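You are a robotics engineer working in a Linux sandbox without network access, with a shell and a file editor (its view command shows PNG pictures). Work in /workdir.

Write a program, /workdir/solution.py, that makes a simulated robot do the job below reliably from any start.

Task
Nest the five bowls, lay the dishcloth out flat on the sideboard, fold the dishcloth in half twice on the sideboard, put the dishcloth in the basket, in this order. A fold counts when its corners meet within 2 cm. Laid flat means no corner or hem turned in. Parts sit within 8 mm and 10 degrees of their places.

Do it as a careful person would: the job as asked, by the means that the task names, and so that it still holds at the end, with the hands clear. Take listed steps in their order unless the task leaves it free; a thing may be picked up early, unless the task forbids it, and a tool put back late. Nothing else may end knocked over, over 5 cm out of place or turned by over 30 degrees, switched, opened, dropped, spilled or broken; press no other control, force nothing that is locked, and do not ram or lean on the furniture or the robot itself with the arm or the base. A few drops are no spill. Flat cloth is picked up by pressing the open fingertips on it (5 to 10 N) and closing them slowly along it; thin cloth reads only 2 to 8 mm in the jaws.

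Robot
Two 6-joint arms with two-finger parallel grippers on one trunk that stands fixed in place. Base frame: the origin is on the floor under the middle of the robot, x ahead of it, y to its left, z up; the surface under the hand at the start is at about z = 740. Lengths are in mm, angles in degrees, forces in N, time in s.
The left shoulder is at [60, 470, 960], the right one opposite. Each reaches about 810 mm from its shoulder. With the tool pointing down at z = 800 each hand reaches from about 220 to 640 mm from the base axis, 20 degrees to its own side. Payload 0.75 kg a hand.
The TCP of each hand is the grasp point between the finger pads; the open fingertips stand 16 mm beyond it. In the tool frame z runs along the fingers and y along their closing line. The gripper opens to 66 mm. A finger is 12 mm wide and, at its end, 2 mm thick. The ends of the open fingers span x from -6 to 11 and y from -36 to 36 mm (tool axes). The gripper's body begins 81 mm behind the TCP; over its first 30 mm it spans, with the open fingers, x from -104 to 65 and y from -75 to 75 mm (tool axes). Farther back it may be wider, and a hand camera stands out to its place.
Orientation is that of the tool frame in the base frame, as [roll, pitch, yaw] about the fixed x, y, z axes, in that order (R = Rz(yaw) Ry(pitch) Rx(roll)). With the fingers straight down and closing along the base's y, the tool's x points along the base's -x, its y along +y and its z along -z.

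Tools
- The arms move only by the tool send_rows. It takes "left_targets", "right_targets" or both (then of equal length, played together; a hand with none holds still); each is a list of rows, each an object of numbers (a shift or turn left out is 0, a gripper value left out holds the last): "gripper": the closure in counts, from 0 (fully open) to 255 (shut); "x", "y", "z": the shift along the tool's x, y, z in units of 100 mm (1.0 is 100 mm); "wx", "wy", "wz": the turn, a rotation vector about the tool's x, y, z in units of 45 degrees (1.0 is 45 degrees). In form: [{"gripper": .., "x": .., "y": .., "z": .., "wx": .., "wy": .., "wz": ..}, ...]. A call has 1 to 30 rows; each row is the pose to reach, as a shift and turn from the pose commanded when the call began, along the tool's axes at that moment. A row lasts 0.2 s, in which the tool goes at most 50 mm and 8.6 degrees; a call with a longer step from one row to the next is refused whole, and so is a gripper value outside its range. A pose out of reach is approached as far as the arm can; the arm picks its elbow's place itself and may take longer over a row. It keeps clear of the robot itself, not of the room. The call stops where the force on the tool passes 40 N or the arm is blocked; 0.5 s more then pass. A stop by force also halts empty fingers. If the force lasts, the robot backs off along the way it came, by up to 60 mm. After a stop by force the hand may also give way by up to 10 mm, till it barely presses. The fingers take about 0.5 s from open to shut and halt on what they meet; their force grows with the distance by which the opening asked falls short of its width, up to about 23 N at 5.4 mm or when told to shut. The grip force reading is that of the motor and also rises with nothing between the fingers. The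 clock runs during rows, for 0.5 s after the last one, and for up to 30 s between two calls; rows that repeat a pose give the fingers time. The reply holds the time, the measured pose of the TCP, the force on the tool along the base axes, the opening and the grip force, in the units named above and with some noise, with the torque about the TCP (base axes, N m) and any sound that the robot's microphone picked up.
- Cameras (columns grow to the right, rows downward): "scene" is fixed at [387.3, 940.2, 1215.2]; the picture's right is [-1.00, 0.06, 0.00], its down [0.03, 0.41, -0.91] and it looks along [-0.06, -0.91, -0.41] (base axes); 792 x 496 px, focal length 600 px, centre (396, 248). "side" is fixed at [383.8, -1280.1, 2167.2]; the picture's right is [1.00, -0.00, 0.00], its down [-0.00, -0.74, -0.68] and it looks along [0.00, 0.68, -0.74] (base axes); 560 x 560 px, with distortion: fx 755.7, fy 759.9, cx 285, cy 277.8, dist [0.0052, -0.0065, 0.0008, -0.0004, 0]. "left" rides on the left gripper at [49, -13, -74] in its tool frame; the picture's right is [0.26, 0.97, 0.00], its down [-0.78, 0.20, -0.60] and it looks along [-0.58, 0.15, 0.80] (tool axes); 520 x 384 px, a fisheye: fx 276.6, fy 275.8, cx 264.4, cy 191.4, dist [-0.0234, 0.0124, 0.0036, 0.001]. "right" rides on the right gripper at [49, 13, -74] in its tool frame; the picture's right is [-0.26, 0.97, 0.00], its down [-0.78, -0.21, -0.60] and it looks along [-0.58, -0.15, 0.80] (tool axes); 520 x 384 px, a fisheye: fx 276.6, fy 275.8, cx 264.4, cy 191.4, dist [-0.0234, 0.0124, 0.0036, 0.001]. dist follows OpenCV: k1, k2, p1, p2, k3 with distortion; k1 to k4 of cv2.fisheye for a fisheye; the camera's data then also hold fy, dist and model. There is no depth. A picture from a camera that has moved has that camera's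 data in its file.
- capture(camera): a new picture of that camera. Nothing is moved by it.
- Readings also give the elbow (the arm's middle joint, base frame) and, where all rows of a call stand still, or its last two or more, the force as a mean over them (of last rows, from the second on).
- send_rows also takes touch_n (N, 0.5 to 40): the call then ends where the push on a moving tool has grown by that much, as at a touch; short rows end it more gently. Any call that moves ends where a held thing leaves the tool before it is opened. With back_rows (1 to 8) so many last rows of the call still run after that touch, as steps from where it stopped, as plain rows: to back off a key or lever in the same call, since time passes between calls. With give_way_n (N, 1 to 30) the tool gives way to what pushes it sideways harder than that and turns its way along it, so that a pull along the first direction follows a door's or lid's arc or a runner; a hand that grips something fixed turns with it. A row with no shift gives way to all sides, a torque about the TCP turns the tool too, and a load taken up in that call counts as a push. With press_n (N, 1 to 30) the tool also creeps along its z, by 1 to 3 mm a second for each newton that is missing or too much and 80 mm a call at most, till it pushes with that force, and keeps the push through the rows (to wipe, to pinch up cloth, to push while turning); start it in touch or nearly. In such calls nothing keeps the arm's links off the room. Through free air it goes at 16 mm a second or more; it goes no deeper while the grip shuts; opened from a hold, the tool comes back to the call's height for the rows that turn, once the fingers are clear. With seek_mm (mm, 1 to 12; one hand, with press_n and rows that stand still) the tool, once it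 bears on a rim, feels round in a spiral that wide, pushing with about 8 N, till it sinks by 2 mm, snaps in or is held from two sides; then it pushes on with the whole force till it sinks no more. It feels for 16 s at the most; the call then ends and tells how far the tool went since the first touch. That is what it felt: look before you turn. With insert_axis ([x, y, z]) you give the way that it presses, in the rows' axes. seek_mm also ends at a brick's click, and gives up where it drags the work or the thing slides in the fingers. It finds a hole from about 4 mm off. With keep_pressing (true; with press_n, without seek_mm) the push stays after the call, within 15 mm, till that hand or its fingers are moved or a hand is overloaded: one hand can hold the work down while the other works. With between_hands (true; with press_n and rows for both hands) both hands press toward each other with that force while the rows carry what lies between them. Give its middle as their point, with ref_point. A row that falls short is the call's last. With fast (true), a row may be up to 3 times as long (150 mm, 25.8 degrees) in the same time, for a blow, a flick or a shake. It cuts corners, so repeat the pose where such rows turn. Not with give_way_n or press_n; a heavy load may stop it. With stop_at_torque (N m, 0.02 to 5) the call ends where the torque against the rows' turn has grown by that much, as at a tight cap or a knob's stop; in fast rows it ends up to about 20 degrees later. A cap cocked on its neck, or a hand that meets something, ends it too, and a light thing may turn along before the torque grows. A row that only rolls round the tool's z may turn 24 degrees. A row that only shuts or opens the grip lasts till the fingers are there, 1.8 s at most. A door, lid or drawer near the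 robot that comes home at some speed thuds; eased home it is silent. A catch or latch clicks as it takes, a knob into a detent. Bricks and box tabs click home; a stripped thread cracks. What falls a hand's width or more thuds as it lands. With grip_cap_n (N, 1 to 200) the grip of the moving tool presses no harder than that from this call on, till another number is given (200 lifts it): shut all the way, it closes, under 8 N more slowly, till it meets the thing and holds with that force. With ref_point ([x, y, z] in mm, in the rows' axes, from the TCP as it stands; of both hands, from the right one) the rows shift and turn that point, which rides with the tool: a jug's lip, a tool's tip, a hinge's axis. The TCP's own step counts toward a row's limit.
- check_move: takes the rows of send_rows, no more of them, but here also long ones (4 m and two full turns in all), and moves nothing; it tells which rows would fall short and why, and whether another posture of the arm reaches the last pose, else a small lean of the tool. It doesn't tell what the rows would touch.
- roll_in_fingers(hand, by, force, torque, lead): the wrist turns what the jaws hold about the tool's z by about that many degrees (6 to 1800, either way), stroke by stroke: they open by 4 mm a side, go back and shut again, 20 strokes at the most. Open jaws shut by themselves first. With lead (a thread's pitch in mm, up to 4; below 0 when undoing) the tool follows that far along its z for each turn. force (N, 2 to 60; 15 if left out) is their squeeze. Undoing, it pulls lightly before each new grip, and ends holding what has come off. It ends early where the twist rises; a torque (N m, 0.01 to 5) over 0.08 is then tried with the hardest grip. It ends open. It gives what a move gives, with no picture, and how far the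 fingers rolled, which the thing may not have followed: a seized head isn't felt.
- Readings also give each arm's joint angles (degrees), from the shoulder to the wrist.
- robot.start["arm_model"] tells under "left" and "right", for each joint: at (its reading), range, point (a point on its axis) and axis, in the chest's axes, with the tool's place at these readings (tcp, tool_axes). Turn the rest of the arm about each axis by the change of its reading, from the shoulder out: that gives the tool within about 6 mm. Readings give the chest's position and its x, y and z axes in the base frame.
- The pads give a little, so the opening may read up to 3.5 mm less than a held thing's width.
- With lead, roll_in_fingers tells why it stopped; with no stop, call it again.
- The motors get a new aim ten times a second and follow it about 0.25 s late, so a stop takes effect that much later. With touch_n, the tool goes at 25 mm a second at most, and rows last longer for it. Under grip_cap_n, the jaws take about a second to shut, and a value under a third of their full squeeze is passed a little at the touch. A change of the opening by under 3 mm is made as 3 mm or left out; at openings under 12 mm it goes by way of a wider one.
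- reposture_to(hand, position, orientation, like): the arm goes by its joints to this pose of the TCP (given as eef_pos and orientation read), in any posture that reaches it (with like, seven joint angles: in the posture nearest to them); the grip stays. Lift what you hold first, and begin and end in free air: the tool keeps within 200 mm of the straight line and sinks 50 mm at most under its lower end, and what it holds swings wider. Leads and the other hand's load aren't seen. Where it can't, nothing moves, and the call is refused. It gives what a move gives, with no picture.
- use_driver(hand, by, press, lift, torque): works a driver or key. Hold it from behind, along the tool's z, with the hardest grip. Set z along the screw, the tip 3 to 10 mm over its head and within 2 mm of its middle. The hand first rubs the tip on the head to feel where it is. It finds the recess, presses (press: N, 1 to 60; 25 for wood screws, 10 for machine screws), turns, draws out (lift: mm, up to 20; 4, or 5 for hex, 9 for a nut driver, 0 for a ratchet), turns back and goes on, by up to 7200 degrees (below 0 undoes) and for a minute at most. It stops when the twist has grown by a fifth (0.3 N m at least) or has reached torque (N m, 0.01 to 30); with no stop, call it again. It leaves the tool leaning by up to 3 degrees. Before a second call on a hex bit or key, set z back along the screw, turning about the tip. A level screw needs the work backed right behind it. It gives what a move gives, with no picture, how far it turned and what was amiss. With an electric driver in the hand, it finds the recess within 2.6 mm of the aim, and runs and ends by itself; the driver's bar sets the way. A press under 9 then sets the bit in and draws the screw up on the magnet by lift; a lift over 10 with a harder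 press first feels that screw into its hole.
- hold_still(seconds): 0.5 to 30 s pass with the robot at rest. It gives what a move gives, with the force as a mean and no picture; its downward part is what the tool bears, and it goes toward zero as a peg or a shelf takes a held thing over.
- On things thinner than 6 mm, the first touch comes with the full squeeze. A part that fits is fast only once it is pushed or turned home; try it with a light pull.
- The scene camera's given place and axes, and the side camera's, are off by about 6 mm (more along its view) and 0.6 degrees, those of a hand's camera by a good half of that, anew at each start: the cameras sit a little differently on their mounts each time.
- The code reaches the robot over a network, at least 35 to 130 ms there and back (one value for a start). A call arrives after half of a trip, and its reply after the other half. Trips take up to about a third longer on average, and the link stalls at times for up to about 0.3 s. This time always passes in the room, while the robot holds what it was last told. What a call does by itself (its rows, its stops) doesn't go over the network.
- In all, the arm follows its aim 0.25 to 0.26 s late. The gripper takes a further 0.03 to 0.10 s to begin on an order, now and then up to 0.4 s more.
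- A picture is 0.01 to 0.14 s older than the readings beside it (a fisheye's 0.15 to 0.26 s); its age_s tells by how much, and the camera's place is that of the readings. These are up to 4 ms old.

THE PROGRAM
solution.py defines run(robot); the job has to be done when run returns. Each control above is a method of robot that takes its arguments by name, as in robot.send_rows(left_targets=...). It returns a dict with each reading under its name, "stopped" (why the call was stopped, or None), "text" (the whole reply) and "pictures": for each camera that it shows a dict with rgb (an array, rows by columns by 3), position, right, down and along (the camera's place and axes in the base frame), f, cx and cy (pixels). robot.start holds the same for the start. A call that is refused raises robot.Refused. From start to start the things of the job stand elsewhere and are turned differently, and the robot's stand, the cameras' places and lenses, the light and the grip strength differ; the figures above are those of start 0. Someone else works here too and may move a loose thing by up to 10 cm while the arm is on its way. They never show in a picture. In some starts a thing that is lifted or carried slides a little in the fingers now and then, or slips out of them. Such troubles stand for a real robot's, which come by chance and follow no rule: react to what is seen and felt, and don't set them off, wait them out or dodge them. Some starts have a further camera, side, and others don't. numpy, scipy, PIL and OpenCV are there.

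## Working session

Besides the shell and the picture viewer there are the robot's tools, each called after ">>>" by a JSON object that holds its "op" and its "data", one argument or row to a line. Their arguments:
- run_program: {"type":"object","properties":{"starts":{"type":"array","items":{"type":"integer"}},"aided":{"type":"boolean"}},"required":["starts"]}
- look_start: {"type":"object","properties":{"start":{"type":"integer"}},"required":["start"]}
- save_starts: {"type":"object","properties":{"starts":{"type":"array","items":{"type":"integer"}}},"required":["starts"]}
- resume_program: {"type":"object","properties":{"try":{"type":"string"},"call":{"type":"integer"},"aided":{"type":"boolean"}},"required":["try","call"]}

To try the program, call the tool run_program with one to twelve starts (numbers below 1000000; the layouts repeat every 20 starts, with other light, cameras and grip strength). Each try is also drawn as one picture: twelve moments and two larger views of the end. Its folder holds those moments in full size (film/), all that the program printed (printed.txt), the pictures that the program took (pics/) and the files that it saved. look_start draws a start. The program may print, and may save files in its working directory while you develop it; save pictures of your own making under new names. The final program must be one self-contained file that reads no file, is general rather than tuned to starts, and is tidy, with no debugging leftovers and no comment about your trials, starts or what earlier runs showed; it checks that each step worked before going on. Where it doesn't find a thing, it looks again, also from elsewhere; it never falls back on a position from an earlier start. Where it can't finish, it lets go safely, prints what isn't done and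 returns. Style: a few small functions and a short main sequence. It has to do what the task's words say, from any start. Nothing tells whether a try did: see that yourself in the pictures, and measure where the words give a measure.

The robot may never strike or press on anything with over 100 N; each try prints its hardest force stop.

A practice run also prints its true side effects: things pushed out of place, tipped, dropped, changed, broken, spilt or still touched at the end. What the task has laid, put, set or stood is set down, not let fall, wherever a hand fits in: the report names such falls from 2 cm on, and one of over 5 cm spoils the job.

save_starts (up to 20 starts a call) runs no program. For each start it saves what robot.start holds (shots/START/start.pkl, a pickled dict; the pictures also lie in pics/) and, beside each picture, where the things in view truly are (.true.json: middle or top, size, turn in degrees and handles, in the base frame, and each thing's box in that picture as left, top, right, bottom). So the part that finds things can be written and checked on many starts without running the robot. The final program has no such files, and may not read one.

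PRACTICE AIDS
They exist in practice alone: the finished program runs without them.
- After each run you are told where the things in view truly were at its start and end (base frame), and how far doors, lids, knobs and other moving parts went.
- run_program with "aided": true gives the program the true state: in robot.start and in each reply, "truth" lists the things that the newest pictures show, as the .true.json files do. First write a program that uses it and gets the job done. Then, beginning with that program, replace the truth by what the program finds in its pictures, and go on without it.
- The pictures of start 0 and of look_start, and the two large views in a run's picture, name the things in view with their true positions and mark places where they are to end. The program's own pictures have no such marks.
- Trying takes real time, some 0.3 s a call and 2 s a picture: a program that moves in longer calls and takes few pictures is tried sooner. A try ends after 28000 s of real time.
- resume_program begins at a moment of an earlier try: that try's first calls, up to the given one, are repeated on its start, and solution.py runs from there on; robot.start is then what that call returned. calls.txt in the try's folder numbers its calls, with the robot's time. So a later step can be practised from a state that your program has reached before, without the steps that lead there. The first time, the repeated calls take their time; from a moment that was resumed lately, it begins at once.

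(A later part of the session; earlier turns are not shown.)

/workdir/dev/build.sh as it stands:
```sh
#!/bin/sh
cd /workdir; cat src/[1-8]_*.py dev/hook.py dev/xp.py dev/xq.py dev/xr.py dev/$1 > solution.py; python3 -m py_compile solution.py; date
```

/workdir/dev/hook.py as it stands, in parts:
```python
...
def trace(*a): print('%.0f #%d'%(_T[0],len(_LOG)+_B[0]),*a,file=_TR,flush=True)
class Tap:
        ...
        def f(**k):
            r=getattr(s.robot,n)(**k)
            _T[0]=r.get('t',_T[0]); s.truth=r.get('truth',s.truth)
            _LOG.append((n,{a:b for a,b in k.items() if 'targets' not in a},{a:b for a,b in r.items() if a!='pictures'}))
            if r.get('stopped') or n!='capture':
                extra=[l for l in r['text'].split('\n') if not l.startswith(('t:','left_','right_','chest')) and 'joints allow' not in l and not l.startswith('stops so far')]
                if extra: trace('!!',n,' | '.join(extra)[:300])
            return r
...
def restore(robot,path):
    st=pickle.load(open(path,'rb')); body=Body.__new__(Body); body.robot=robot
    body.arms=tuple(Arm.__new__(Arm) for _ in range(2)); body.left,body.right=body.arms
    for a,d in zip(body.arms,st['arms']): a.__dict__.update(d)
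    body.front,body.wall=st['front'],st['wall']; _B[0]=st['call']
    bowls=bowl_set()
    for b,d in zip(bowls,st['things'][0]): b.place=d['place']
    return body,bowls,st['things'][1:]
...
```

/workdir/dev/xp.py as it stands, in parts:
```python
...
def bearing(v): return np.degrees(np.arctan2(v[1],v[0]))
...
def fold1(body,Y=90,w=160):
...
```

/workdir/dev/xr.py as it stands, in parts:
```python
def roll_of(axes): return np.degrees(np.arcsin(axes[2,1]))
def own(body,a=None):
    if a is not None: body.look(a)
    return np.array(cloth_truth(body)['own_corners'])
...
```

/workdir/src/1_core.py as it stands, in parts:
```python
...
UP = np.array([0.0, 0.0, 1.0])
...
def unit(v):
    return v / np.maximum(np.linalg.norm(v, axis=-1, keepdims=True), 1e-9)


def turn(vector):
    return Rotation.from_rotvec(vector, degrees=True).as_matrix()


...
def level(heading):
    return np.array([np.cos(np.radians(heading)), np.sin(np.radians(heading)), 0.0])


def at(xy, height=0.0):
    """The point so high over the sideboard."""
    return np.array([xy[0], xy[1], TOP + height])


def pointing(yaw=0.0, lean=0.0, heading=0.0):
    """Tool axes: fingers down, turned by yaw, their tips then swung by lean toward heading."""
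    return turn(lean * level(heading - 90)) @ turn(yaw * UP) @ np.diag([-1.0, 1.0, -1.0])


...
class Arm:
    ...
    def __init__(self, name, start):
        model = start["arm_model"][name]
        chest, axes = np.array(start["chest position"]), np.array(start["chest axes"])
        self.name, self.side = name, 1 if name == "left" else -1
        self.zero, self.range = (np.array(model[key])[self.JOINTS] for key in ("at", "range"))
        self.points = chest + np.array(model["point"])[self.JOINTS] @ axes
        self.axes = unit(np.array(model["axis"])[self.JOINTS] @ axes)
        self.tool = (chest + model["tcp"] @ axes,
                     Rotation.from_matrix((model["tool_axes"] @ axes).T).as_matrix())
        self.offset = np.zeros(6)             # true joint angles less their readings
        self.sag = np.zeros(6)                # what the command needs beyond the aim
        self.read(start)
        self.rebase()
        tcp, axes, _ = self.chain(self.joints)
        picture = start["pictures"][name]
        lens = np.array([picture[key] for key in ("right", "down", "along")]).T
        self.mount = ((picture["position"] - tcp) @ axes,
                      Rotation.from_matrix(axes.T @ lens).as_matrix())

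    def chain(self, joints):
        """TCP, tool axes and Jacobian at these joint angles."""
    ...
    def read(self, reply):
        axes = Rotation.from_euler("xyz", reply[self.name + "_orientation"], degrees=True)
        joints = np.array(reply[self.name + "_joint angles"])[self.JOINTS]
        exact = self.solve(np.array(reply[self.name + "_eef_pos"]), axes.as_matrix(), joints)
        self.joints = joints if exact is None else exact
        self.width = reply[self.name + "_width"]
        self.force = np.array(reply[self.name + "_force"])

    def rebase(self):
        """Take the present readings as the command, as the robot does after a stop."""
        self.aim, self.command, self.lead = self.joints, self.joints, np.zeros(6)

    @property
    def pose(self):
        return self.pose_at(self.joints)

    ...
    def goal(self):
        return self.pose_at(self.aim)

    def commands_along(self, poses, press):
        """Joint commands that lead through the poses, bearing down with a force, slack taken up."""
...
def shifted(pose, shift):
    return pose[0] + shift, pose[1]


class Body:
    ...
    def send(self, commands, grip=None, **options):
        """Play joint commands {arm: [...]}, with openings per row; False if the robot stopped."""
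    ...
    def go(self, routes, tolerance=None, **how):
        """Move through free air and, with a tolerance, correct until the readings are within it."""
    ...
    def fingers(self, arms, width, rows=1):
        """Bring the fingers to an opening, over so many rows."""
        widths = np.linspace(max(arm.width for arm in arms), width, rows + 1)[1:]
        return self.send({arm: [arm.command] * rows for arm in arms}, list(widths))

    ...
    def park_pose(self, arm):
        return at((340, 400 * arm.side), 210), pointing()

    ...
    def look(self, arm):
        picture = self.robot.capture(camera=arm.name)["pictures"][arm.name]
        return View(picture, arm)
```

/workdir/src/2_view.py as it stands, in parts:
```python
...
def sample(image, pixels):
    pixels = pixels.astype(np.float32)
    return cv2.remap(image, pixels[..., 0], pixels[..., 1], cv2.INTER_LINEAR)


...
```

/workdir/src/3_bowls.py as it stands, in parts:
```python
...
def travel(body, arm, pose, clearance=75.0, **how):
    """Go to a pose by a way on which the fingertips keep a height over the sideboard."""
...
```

View /workdir/v/a.jpg

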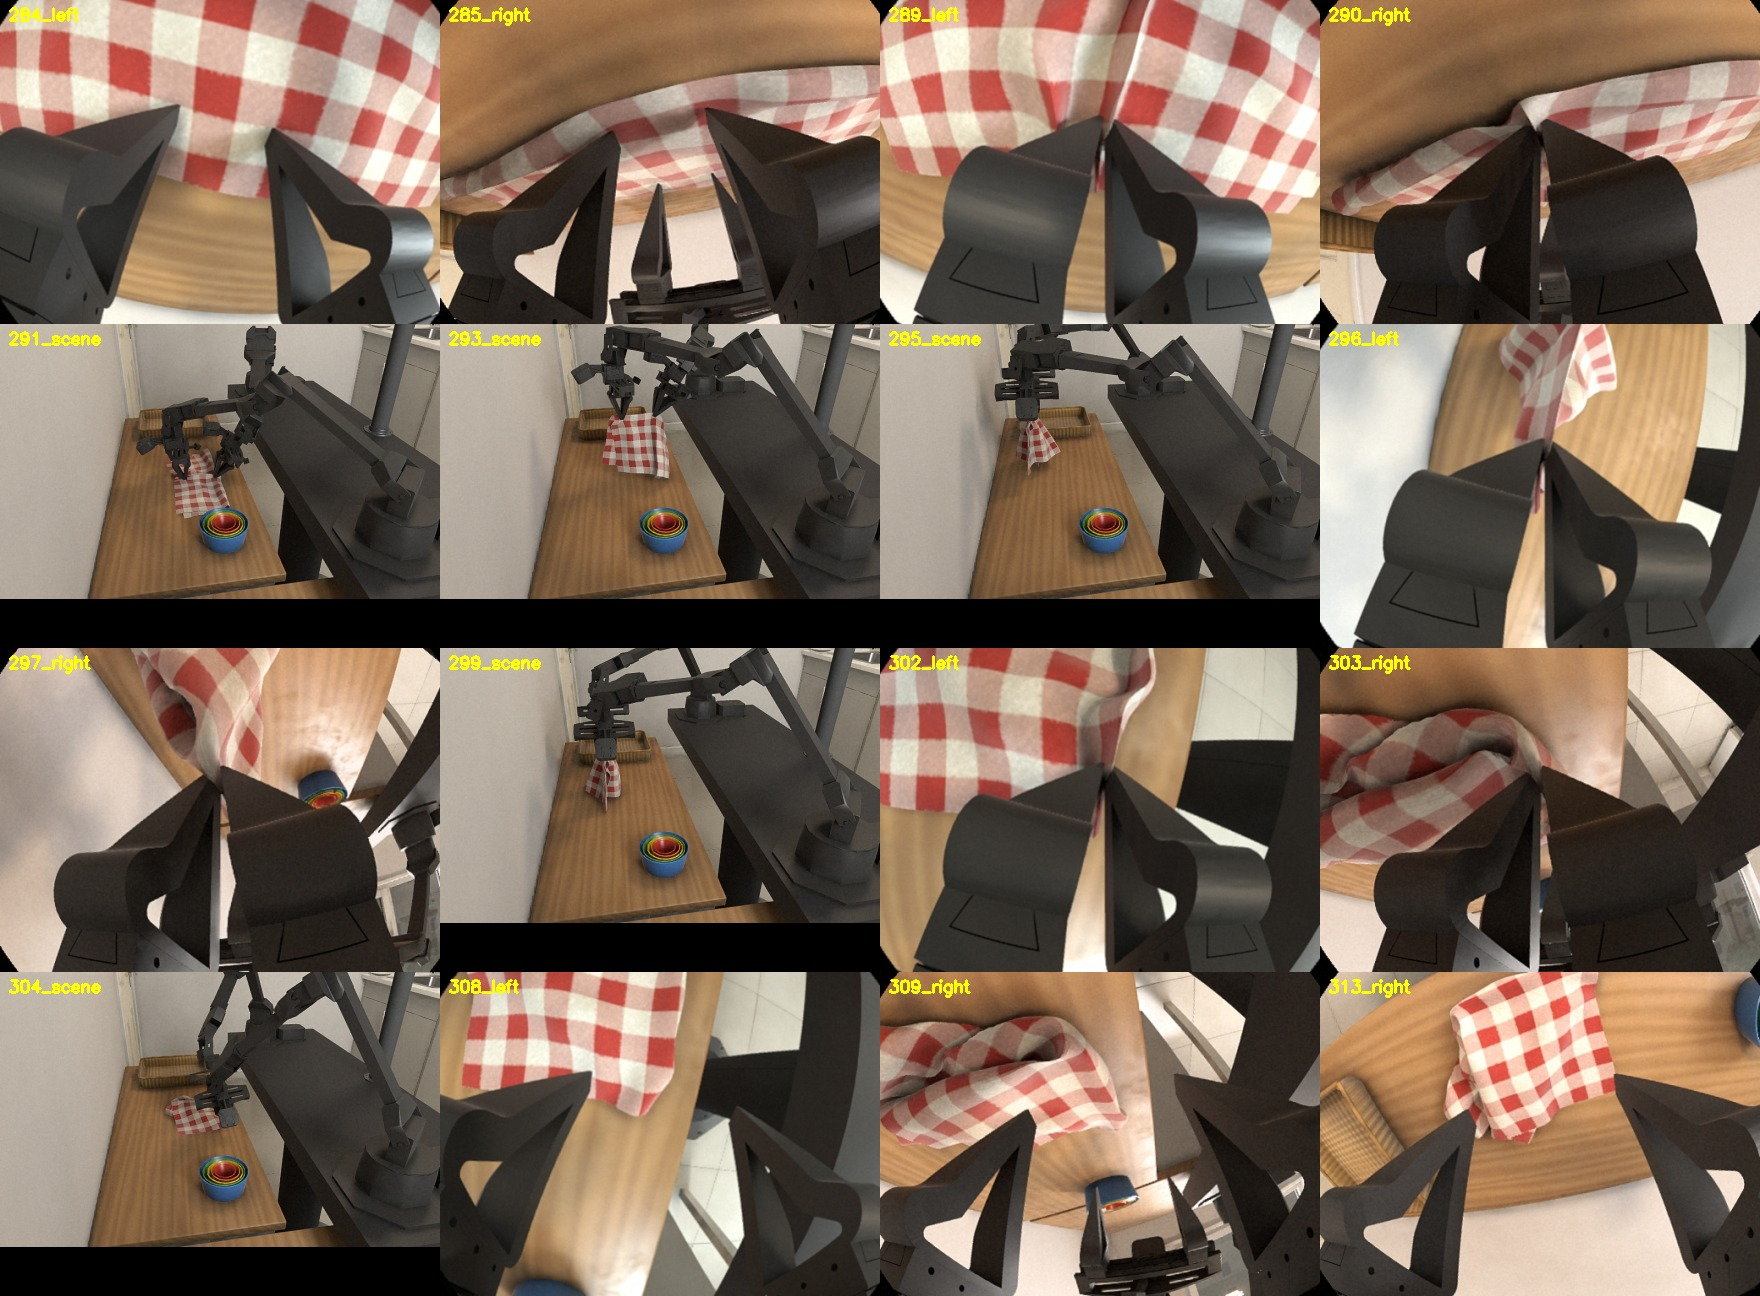

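```bash
cd /workdir && python3 - <<'E'
import pickle,numpy as np
np.set_printoptions(precision=2,suppress=True,linewidth=200)
C=pickle.load(open('runs/045_start18/cmd.pkl','rb'))
for c in C:
    if c[1]=='left' and 232<c[0]<262: print(c[0],'cmd-j',(c[2]-c[4]),'cmd-aim',c[2]-c[3],c[5])
L,_=pickle.load(open('runs/045_start18/log.pkl','rb'))
print([l[2]['text'] for l in L if l[2].get('stopped')][0][:900])
E
```

```text
237 cmd-j [ 0.13 -0.4  -0.33  0.16  0.04  0.03] cmd-aim [ 0.22 -0.45 -0.19 -0.03 -0.05  0.02] [-0.1 -0.7  1.9]
240 cmd-j [ 0.14 -0.65 -0.89  0.2   0.44  0.04] cmd-aim [ 0.22 -0.45 -1.14  0.08  0.43  0.02] [-8.7  9.7  0.9]
241 cmd-j [ 0.09 -0.56 -0.3   0.21 -0.1  -0.01] cmd-aim [ 0.22 -0.45 -0.8   0.08  0.09  0.02] [-4.3  4.5  2. ]
242 cmd-j [ 0.12 -0.05  0.14  0.09  0.    0.05] cmd-aim [ 0.22  0.56 -0.54  0.05  0.08  0.02] [-6.5  7.1  7.6]
245 cmd-j [0. 0. 0. 0. 0. 0.] cmd-aim [0. 0. 0. 0. 0. 0.] [ 5.8 -5.8  4.3]
246 cmd-j [ 0.04  0.    0.14  0.02  0.03 -0.01] cmd-aim [ 0.22  0.56 -0.54  0.05  0.08  0.02] [-0.1  0.7  1.3]
250 cmd-j [ 0.04 -1.36 -0.32 -0.01 -0.17  0.48] cmd-aim [ 0.22 -2.35 -1.14 -0.16  0.43  0.26] [-2.1  1.4 -4.2]
252 cmd-j [-0.19  0.74 -0.41 -0.05  0.11  0.32] cmd-aim [-0.02 -0.45 -1.14  0.08  0.09  0.26] [-7.1  4.3 -0.6]
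256 cmd-j [ 0.28 -1.41 -0.11 -0.26  0.03  0.32] cmd-aim [ 0.22 -2.35 -0.44  0.08  0.09  0.02] [ 9.9 -8.7 -0.1]
258 cmd-j [ 0.19 -1.26  0.29  0.13 -0.17  0.22] cmd-aim [ 0.22 -2.35 -0.44  0.08  0.09  0.02] [ 7.  -6.3 -2.5]
259 cmd-j [ 0.16  1.06  0.29  0.35  0.09 -0.26] cmd-aim [ 0.22 -0.45 -0.44  0.08  0.43  0.02] [ 0.9 -1.5  2.9]
t: 355.1
left_eef_pos: [432.6, 44.2, 758.8]
left_orientation: [-179.2, -4.7, 179.7]
left_force: [5.8, -5.8, 4.3]
left_mean force: [-2.67, 3.19, 8.8]
left_moment: [0.15, 0.16, 0.02]
left_width: 20.6
left_gripper_force: 2.3
left_joint angles: [47.4, 60.8, 0.0, 47.9, 4.2, 74.0, 45.8]
left_elbow: [256.9, 256.0, 1054.1]
right_eef_pos: [339.3, 54.7, 763.5]
right_orientation: [-173.7, 34.5, -172.0]
right_force: [0.7, -1.8, 2.1]
right_mean force: [-1.56, -4.14, 7.32]
right_moment: [0.11, 0.09, 0.09]
right_width: 22.1
right_gripper_force: 0.0
right_joint angles: [72.7, 59.2, 0.0, 57.6, -39.7, 60.3, 86.1]
right_elbow: [145.9, -195.1, 1061.9]
left joints allow a turn about the tool's z of: [220.0, -130.0]
right joints allow a turn about the tool's z of: [90.0, -260.0]
chest position: [-0.1, -0.1, 960.0]
chest axes: [[1.0, 0.0, 0.0002], [0.0, 1.0, 0.0], [-0.0002, 0.0, 1.0]]
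stopped in row 12 (left h
```

```bash
cd /workdir
python3 - <<'E'
s=open('src/1_core.py').read()
s=s.replace('''        self.force = np.array(reply[self.name + "_force"])
''','''        self.force = np.array(reply[self.name + "_force"])
        shoulder = self.chain(self.joints)[2][:, 1]
        torque = np.degrees(shoulder[:3]) @ self.force + 1000 * shoulder[3:] / 3 @ reply[self.name + "_moment"]
        self.load = torque / np.degrees(shoulder[2])      # upward force, as the shoulder feels it
''')
s=s.replace('''        self.aim, self.command, self.lead = self.joints, self.joints, np.zeros(6)
''','''        self.aim = self.command = self.joints
        self.lead = np.zeros(6)               # slack taken up in the way each joint last moved
        self.sag = np.zeros(6)                # what the command needs beyond the aim
''').replace('''        self.sag = np.zeros(6)                # what the command needs beyond the aim
        self.read(start)''','''        self.read(start)''')
open('src/1_core.py','w').write(s)
E
cat > src/4_cloth_view.py <<'E'
# ---------------------------------------------------------------- seeing the cloth

CHECK = 20.0                                  # side of the cloth's checks; it creases along their borders


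def nearest_border(view, point, heading):
    """The border between checks that passes a point most closely, across a heading; None if unclear."""
    along, aside = np.meshgrid(np.arange(-40, 40.0), np.arange(-14, 15.0, 2))
    hidden = view.hidden().astype(np.float32)
    redness = np.log((view.rgb[..., 0] + 5) / (view.rgb[..., 1] + 5))
    best = 0.0
    for slant in np.arange(-0.3, 0.31, 0.06):
        pixels = view.pixels(point + (along + slant * aside)[..., None] * level(heading)
                             + aside[..., None] * level(heading + 90))
        weight = (1 - sample(hidden, pixels)) * np.cos(along * np.pi / 82)
        values = sample(redness, pixels)
        values -= (values * weight).sum(1, keepdims=True) / (weight.sum(1, keepdims=True) + 1e-6)
        wave = (values * weight * np.exp(1j * np.pi * along / CHECK)).sum()
        clarity = abs(wave) / np.sqrt((values ** 2 * weight).sum() * weight.sum() + 1e-6)
        if clarity > best:
            best, offset = clarity, (np.angle(wave) / np.pi * CHECK) % CHECK - CHECK / 2
    return point + offset * level(heading) if best > 0.4 else None
E
cat > dev/xs.py <<'E'
def press_on(body,P,force,free,push=None):
    arms=list(P); push=push or {a:force*0.6 for a in arms}; goal=dict(P)
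    for k in range(6):
        plans={a:a.commands_along([goal[a]]*2,push[a]) for a in arms}
        for a in arms:
            a.aim,a.lead=plans[a][1:]
        body.send({a:plans[a][0] for a in arms})
        e={a:roll_of(a.pose[1])-roll_of(P[a][1]) for a in arms}; lack={a:force-(a.load-free[a]) for a in arms}
        if max(map(abs,e.values()))<0.3 and max(lack.values())<max(1,0.15*force): break
        for a in arms:
            if abs(e[a])>=0.3: goal[a]=goal[a][0],turn(-e[a]*unit(np.cross(goal[a][1][:,1],UP)))@goal[a][1]
            push[a]+=0.7*max(lack[a],0)
    trace('press',k,[((a.pose[0]-P[a][0]).round(1).tolist(),round(a.load-free[a],1),round(push[a],1),round(e[a],2)) for a in arms])
    return push
def stand3(body,P,force):
    arms=list(P)
    body.go({a:[shifted(P[a],14*UP)] for a in arms},speed=80,tolerance=1.2)
    body.go({a:[shifted(P[a],4*UP)] for a in arms},speed=30,rest=1)
    free={a:a.load for a in arms}
    return free,press_on(body,P,force,free)
def bench(body,a,col,force,width,v,step=3.2,rep=1,lean=5,yaw=180):
    T=own(body,a); top=T[[2,3]]; h=bearing(top[1]-top[0]); n=h-90
    p=at(top[0] if col<9 else top[1],4)+level(h)*(col*20 if col<9 else (col-18)*20)-level(n)*v
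    ax=pointing(n+yaw,lean,n); off=level(n)*5.5*np.sign(lean)+UP*5.5*abs(np.sin(np.radians(lean)))
    travel(body,a,(p+off+30*UP,ax),clearance=60,width=width,tolerance=1.5,rest=2)
    q=nearest_border(body.look(a),p,h); trace('BENCH',a.name[0],col,'F',force,'W',width,'v',v,'step',step,rep,'border',None if q is None else ((q-p)@level(h)).round(1))
    if q is not None: p=q
    P={a:(p+off,ax)}
    free,push=stand3(body,P,force); view=body.look(a); T0=own(body); q=nearest_border(view,at(a.pose[0],4)-off*[1,1,0],h)
    trace('phase',None if q is None else ((q-a.pose[0])@level(h)).round(1),'layers',(T0[[3,2]]-T0[[0,1]])[:,:2].round().tolist())
    out=[]
    for w in list(np.arange(width-step,11,-step))+[0]:
        ok=body.send({a:[a.command]*(rep if w else 3)},[w]*(rep if w else 3)); D=(own(body)-T0)@level(h)
        out.append('%.0f:%.0f/%.0f(%.0f)'%(a.width,D[2]-D[3],D[1]-D[0],a.load-free[a]))
        if not ok: out.append('STOP'); press_on(body,P,force,free)
    body.look(a); body.go({a:[shifted(P[a],25*UP)]},speed=40,rest=2); D=(own(body,a)-T0)@level(h)
    trace(' '.join(out),'UP %.1f: %.0f/%.0f'%(a.width,D[2]-D[3],D[1]-D[0]))
    body.go({a:[shifted(P[a],3*UP)]},speed=40); body.fingers([a],30); body.go({a:[shifted(P[a],60*UP)]},speed=60)
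def counter(name='/workdir/dev/count'):
    k=int(open(name).read()); open(name,'w').write(str(k+1)); return k
E
sed -i 's#dev/xr.py dev/$1#dev/xr.py dev/xs.py dev/$1#' dev/build.sh
cat > dev/m26.py <<'E'
SETS=[[(4,41,26),(8,41,26),(4,36,26)],[(8,36,26),(4,41,20),(8,41,20)],[(2,41,26),(14,38,26),(4,62,26)]]
def main(robot):
    body,BOWLS,_=restore(robot,'/workdir/runs/044_start18/fold1.pkl')
    L,R=body.arms; k=counter(); S=SETS[k]
    travel(body,R,body.park_pose(R))
    bench(body,L,9,*S[0],yaw=-180); bench(body,L,14,*S[1],yaw=-180)
    travel(body,L,body.park_pose(L))
    bench(body,R,4,*S[2])
E
echo 0 > dev/count; sh dev/build.sh m26.py
```

```text
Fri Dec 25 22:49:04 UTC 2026
```

>>> {"op": "resume_program", "data": {
  "try": "044_start18",
  "call": 229,
  "aided": true
}}

```text
start 18: the program ran to its end; ended at 451 s after 78 calls; force stops 0; side effects: none; picture: runs/046_start18/film.png
truly, at the start (base frame, mm): blue prep bowl middle [361.0, 168.0, 765.0], turned -100.0 degrees; green prep bowl middle [542.0, 362.0, 763.0], turned -95.0 degrees; yellow prep bowl middle [396.0, 384.0, 761.0], turned -90.0 degrees; orange prep bowl middle [585.0, 124.0, 759.0], turned -90.0 degrees; red prep bowl middle [557.0, 233.0, 757.0], turned -62.0 degrees; dishcloth middle [417.0, -27.0, 753.0], its own corners [[337.0, 77.0, 741.0], [332.0, -116.0, 741.0], [520.0, -131.0, 751.0], [513.0, 61.0, 741.0]], 40% lying open; sideboard top [448.0, -30.0, 740.0], turned 90.0 degrees; cloth basket top [440.0, -355.0, 744.0], turned -90.0 degrees; basket middle [440.0, -355.0, 762.0], turned -90.0 degrees
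truly, at the end (base frame, mm): blue prep bowl middle [361.0, 317.0, 765.0], turned -99.0 degrees; green prep bowl middle [361.0, 319.0, 767.0], turned -89.0 degrees; yellow prep bowl middle [359.0, 320.0, 769.0], turned -88.0 degrees; orange prep bowl middle [357.0, 318.0, 771.0], turned -164.0 degrees; red prep bowl middle [358.0, 317.0, 773.0], turned -56.0 degrees; dishcloth middle [400.0, 40.0, 744.0], its own corners [[457.0, 222.0, 741.0], [445.0, -136.0, 741.0], [484.0, -103.0, 741.0], [477.0, 171.0, 741.0]], 50% lying open; sideboard top [448.0, -30.0, 740.0], turned 90.0 degrees; cloth basket top [440.0, -357.0, 744.0], turned -90.0 degrees; basket middle [440.0, -357.0, 762.0], turned -90.0 degrees
```

```bash
cd /workdir && r=runs/046_start18; cat $r/trace.txt | cut -c1-260; cat dev/count
```

```text
349 #236 BENCH l 9 F 4 W 41 v 26 step 3.2 1 border 3.5
353 #240 press 0 [([-0.7, 0.7, 0.3], np.float64(4.0), 2.4, np.float64(-0.22))]
353 #241 phase -1.3 layers [[6.0, 2.0], [10.0, 4.0]]
372 #254 38:5/6(7) 34:10/10(7) 30:11/10(7) 27:13/11(10) 23:15/12(9) 21:19/12(5) 17:24/12(6) 14:27/12(8) 11:35/12(7) 2:47/12(7) UP 2.4: 51/10
384 #261 BENCH l 14 F 8 W 41 v 26 step 3.2 1 border 6.1
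388 #264 press 0 [([-0.4, 0.7, -0.5], np.float64(9.8), 4.8, np.float64(-0.19))]
388 #265 phase -1.2 layers [[18.0, -16.0], [34.0, 26.0]]
398 #273 !! send_rows stopped in row 1 (left hand): the held thing left the tool; the commanded pose is now the measured one
401 #275 press 1 [([-0.6, 0.1, -0.9], np.float64(9.0), np.float64(11.0), np.float64(-0.18))]
410 #280 38:2/3(8) 35:7/4(10) 31:19/6(7) 28:20/8(9) 24:12/7(6) 20:15/9(10) 18:18/9(11) 13:14/8(1) STOP 12:16/4(10) 3:10/1(9) UP 1.6: 26/1
429 #288 BENCH r 4 F 4 W 36 v 26 step 3.2 1 border 1.9
432 #291 press 0 [([0.1, 0.7, 0.2], np.float64(3.4), 2.4, np.float64(0.01))]
432 #292 phase 0.4 layers [[15.0, -42.0], [34.0, 21.0]]
439 #297 !! send_rows stopped in row 1 (right hand): the held thing left the tool; the commanded pose is now the measured one
441 #298 press 0 [([0.5, 0.7, 0.2], np.float64(4.3), 2.4, np.float64(-0.09))]
446 #304 33:4/2(7) 30:8/4(7) 24:14/7(8) 22:17/9(8) 21:21/10(3) STOP 16:23/10(6) 12:26/10(1) 1:24/7(5) UP 1.4: 27/2
1
```

```bash
cd /workdir; ls; wc -l src/*.py dev/*.py
```

```text
__pycache__
dev
pics
runs
shots
solution.py
src
start0
v
   290 src/1_core.py
   279 src/2_view.py
   217 src/3_bowls.py
    22 src/4_cloth_view.py
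    19 dev/a1.py
    17 dev/a10.py
    20 dev/a11.py
    20 dev/a12.py
    32 dev/a2.py
    31 dev/a3.py
    10 dev/a4.py
     9 dev/a5.py
    10 dev/a6.py
    46 dev/a7.py
    19 dev/a8.py
    13 dev/a9.py
    27 dev/b1.py
    20 dev/b2.py
   110 dev/bw.py
     9 dev/c1.py
    13 dev/c2.py
     5 dev/c3.py
    10 dev/c4.py
    16 dev/c5.py
    15 dev/c6.py
    25 dev/col.py
     9 dev/crop.py
    21 dev/e1.py
    22 dev/e2.py
    77 dev/geo.py
    57 dev/hook.py
    13 dev/k1.py
    60 dev/lib0.py
     8 dev/load.py
    12 dev/m1.py
    15 dev/m10.py
    14 dev/m11.py
     5 dev/m12.py
    14 dev/m13.py
    13 dev/m14.py
     8 dev/m15.py
     8 dev/m16.py
    18 dev/m17.py
     4 dev/m18.py
     5 dev/m19.py
     8 dev/m2.py
     5 dev/m20.py
     7 dev/m21.py
     8 dev/m22.py
    10 dev/m23.py
    10 dev/m24.py
     7 dev/m25.py
     8 dev/m26.py
    24 dev/m3.py
    20 dev/m4.py
     7 dev/m5.py
    16 dev/m6.py
    26 dev/m7.py
     5 dev/m8.py
    14 dev/m9.py
    13 dev/mont.py
     4 dev/t1.py
     8 dev/tlog.py
    28 dev/views.py
   166 dev/xp.py
   170 dev/xq.py
   217 dev/xr.py
    40 dev/xs.py
  2508 total
```

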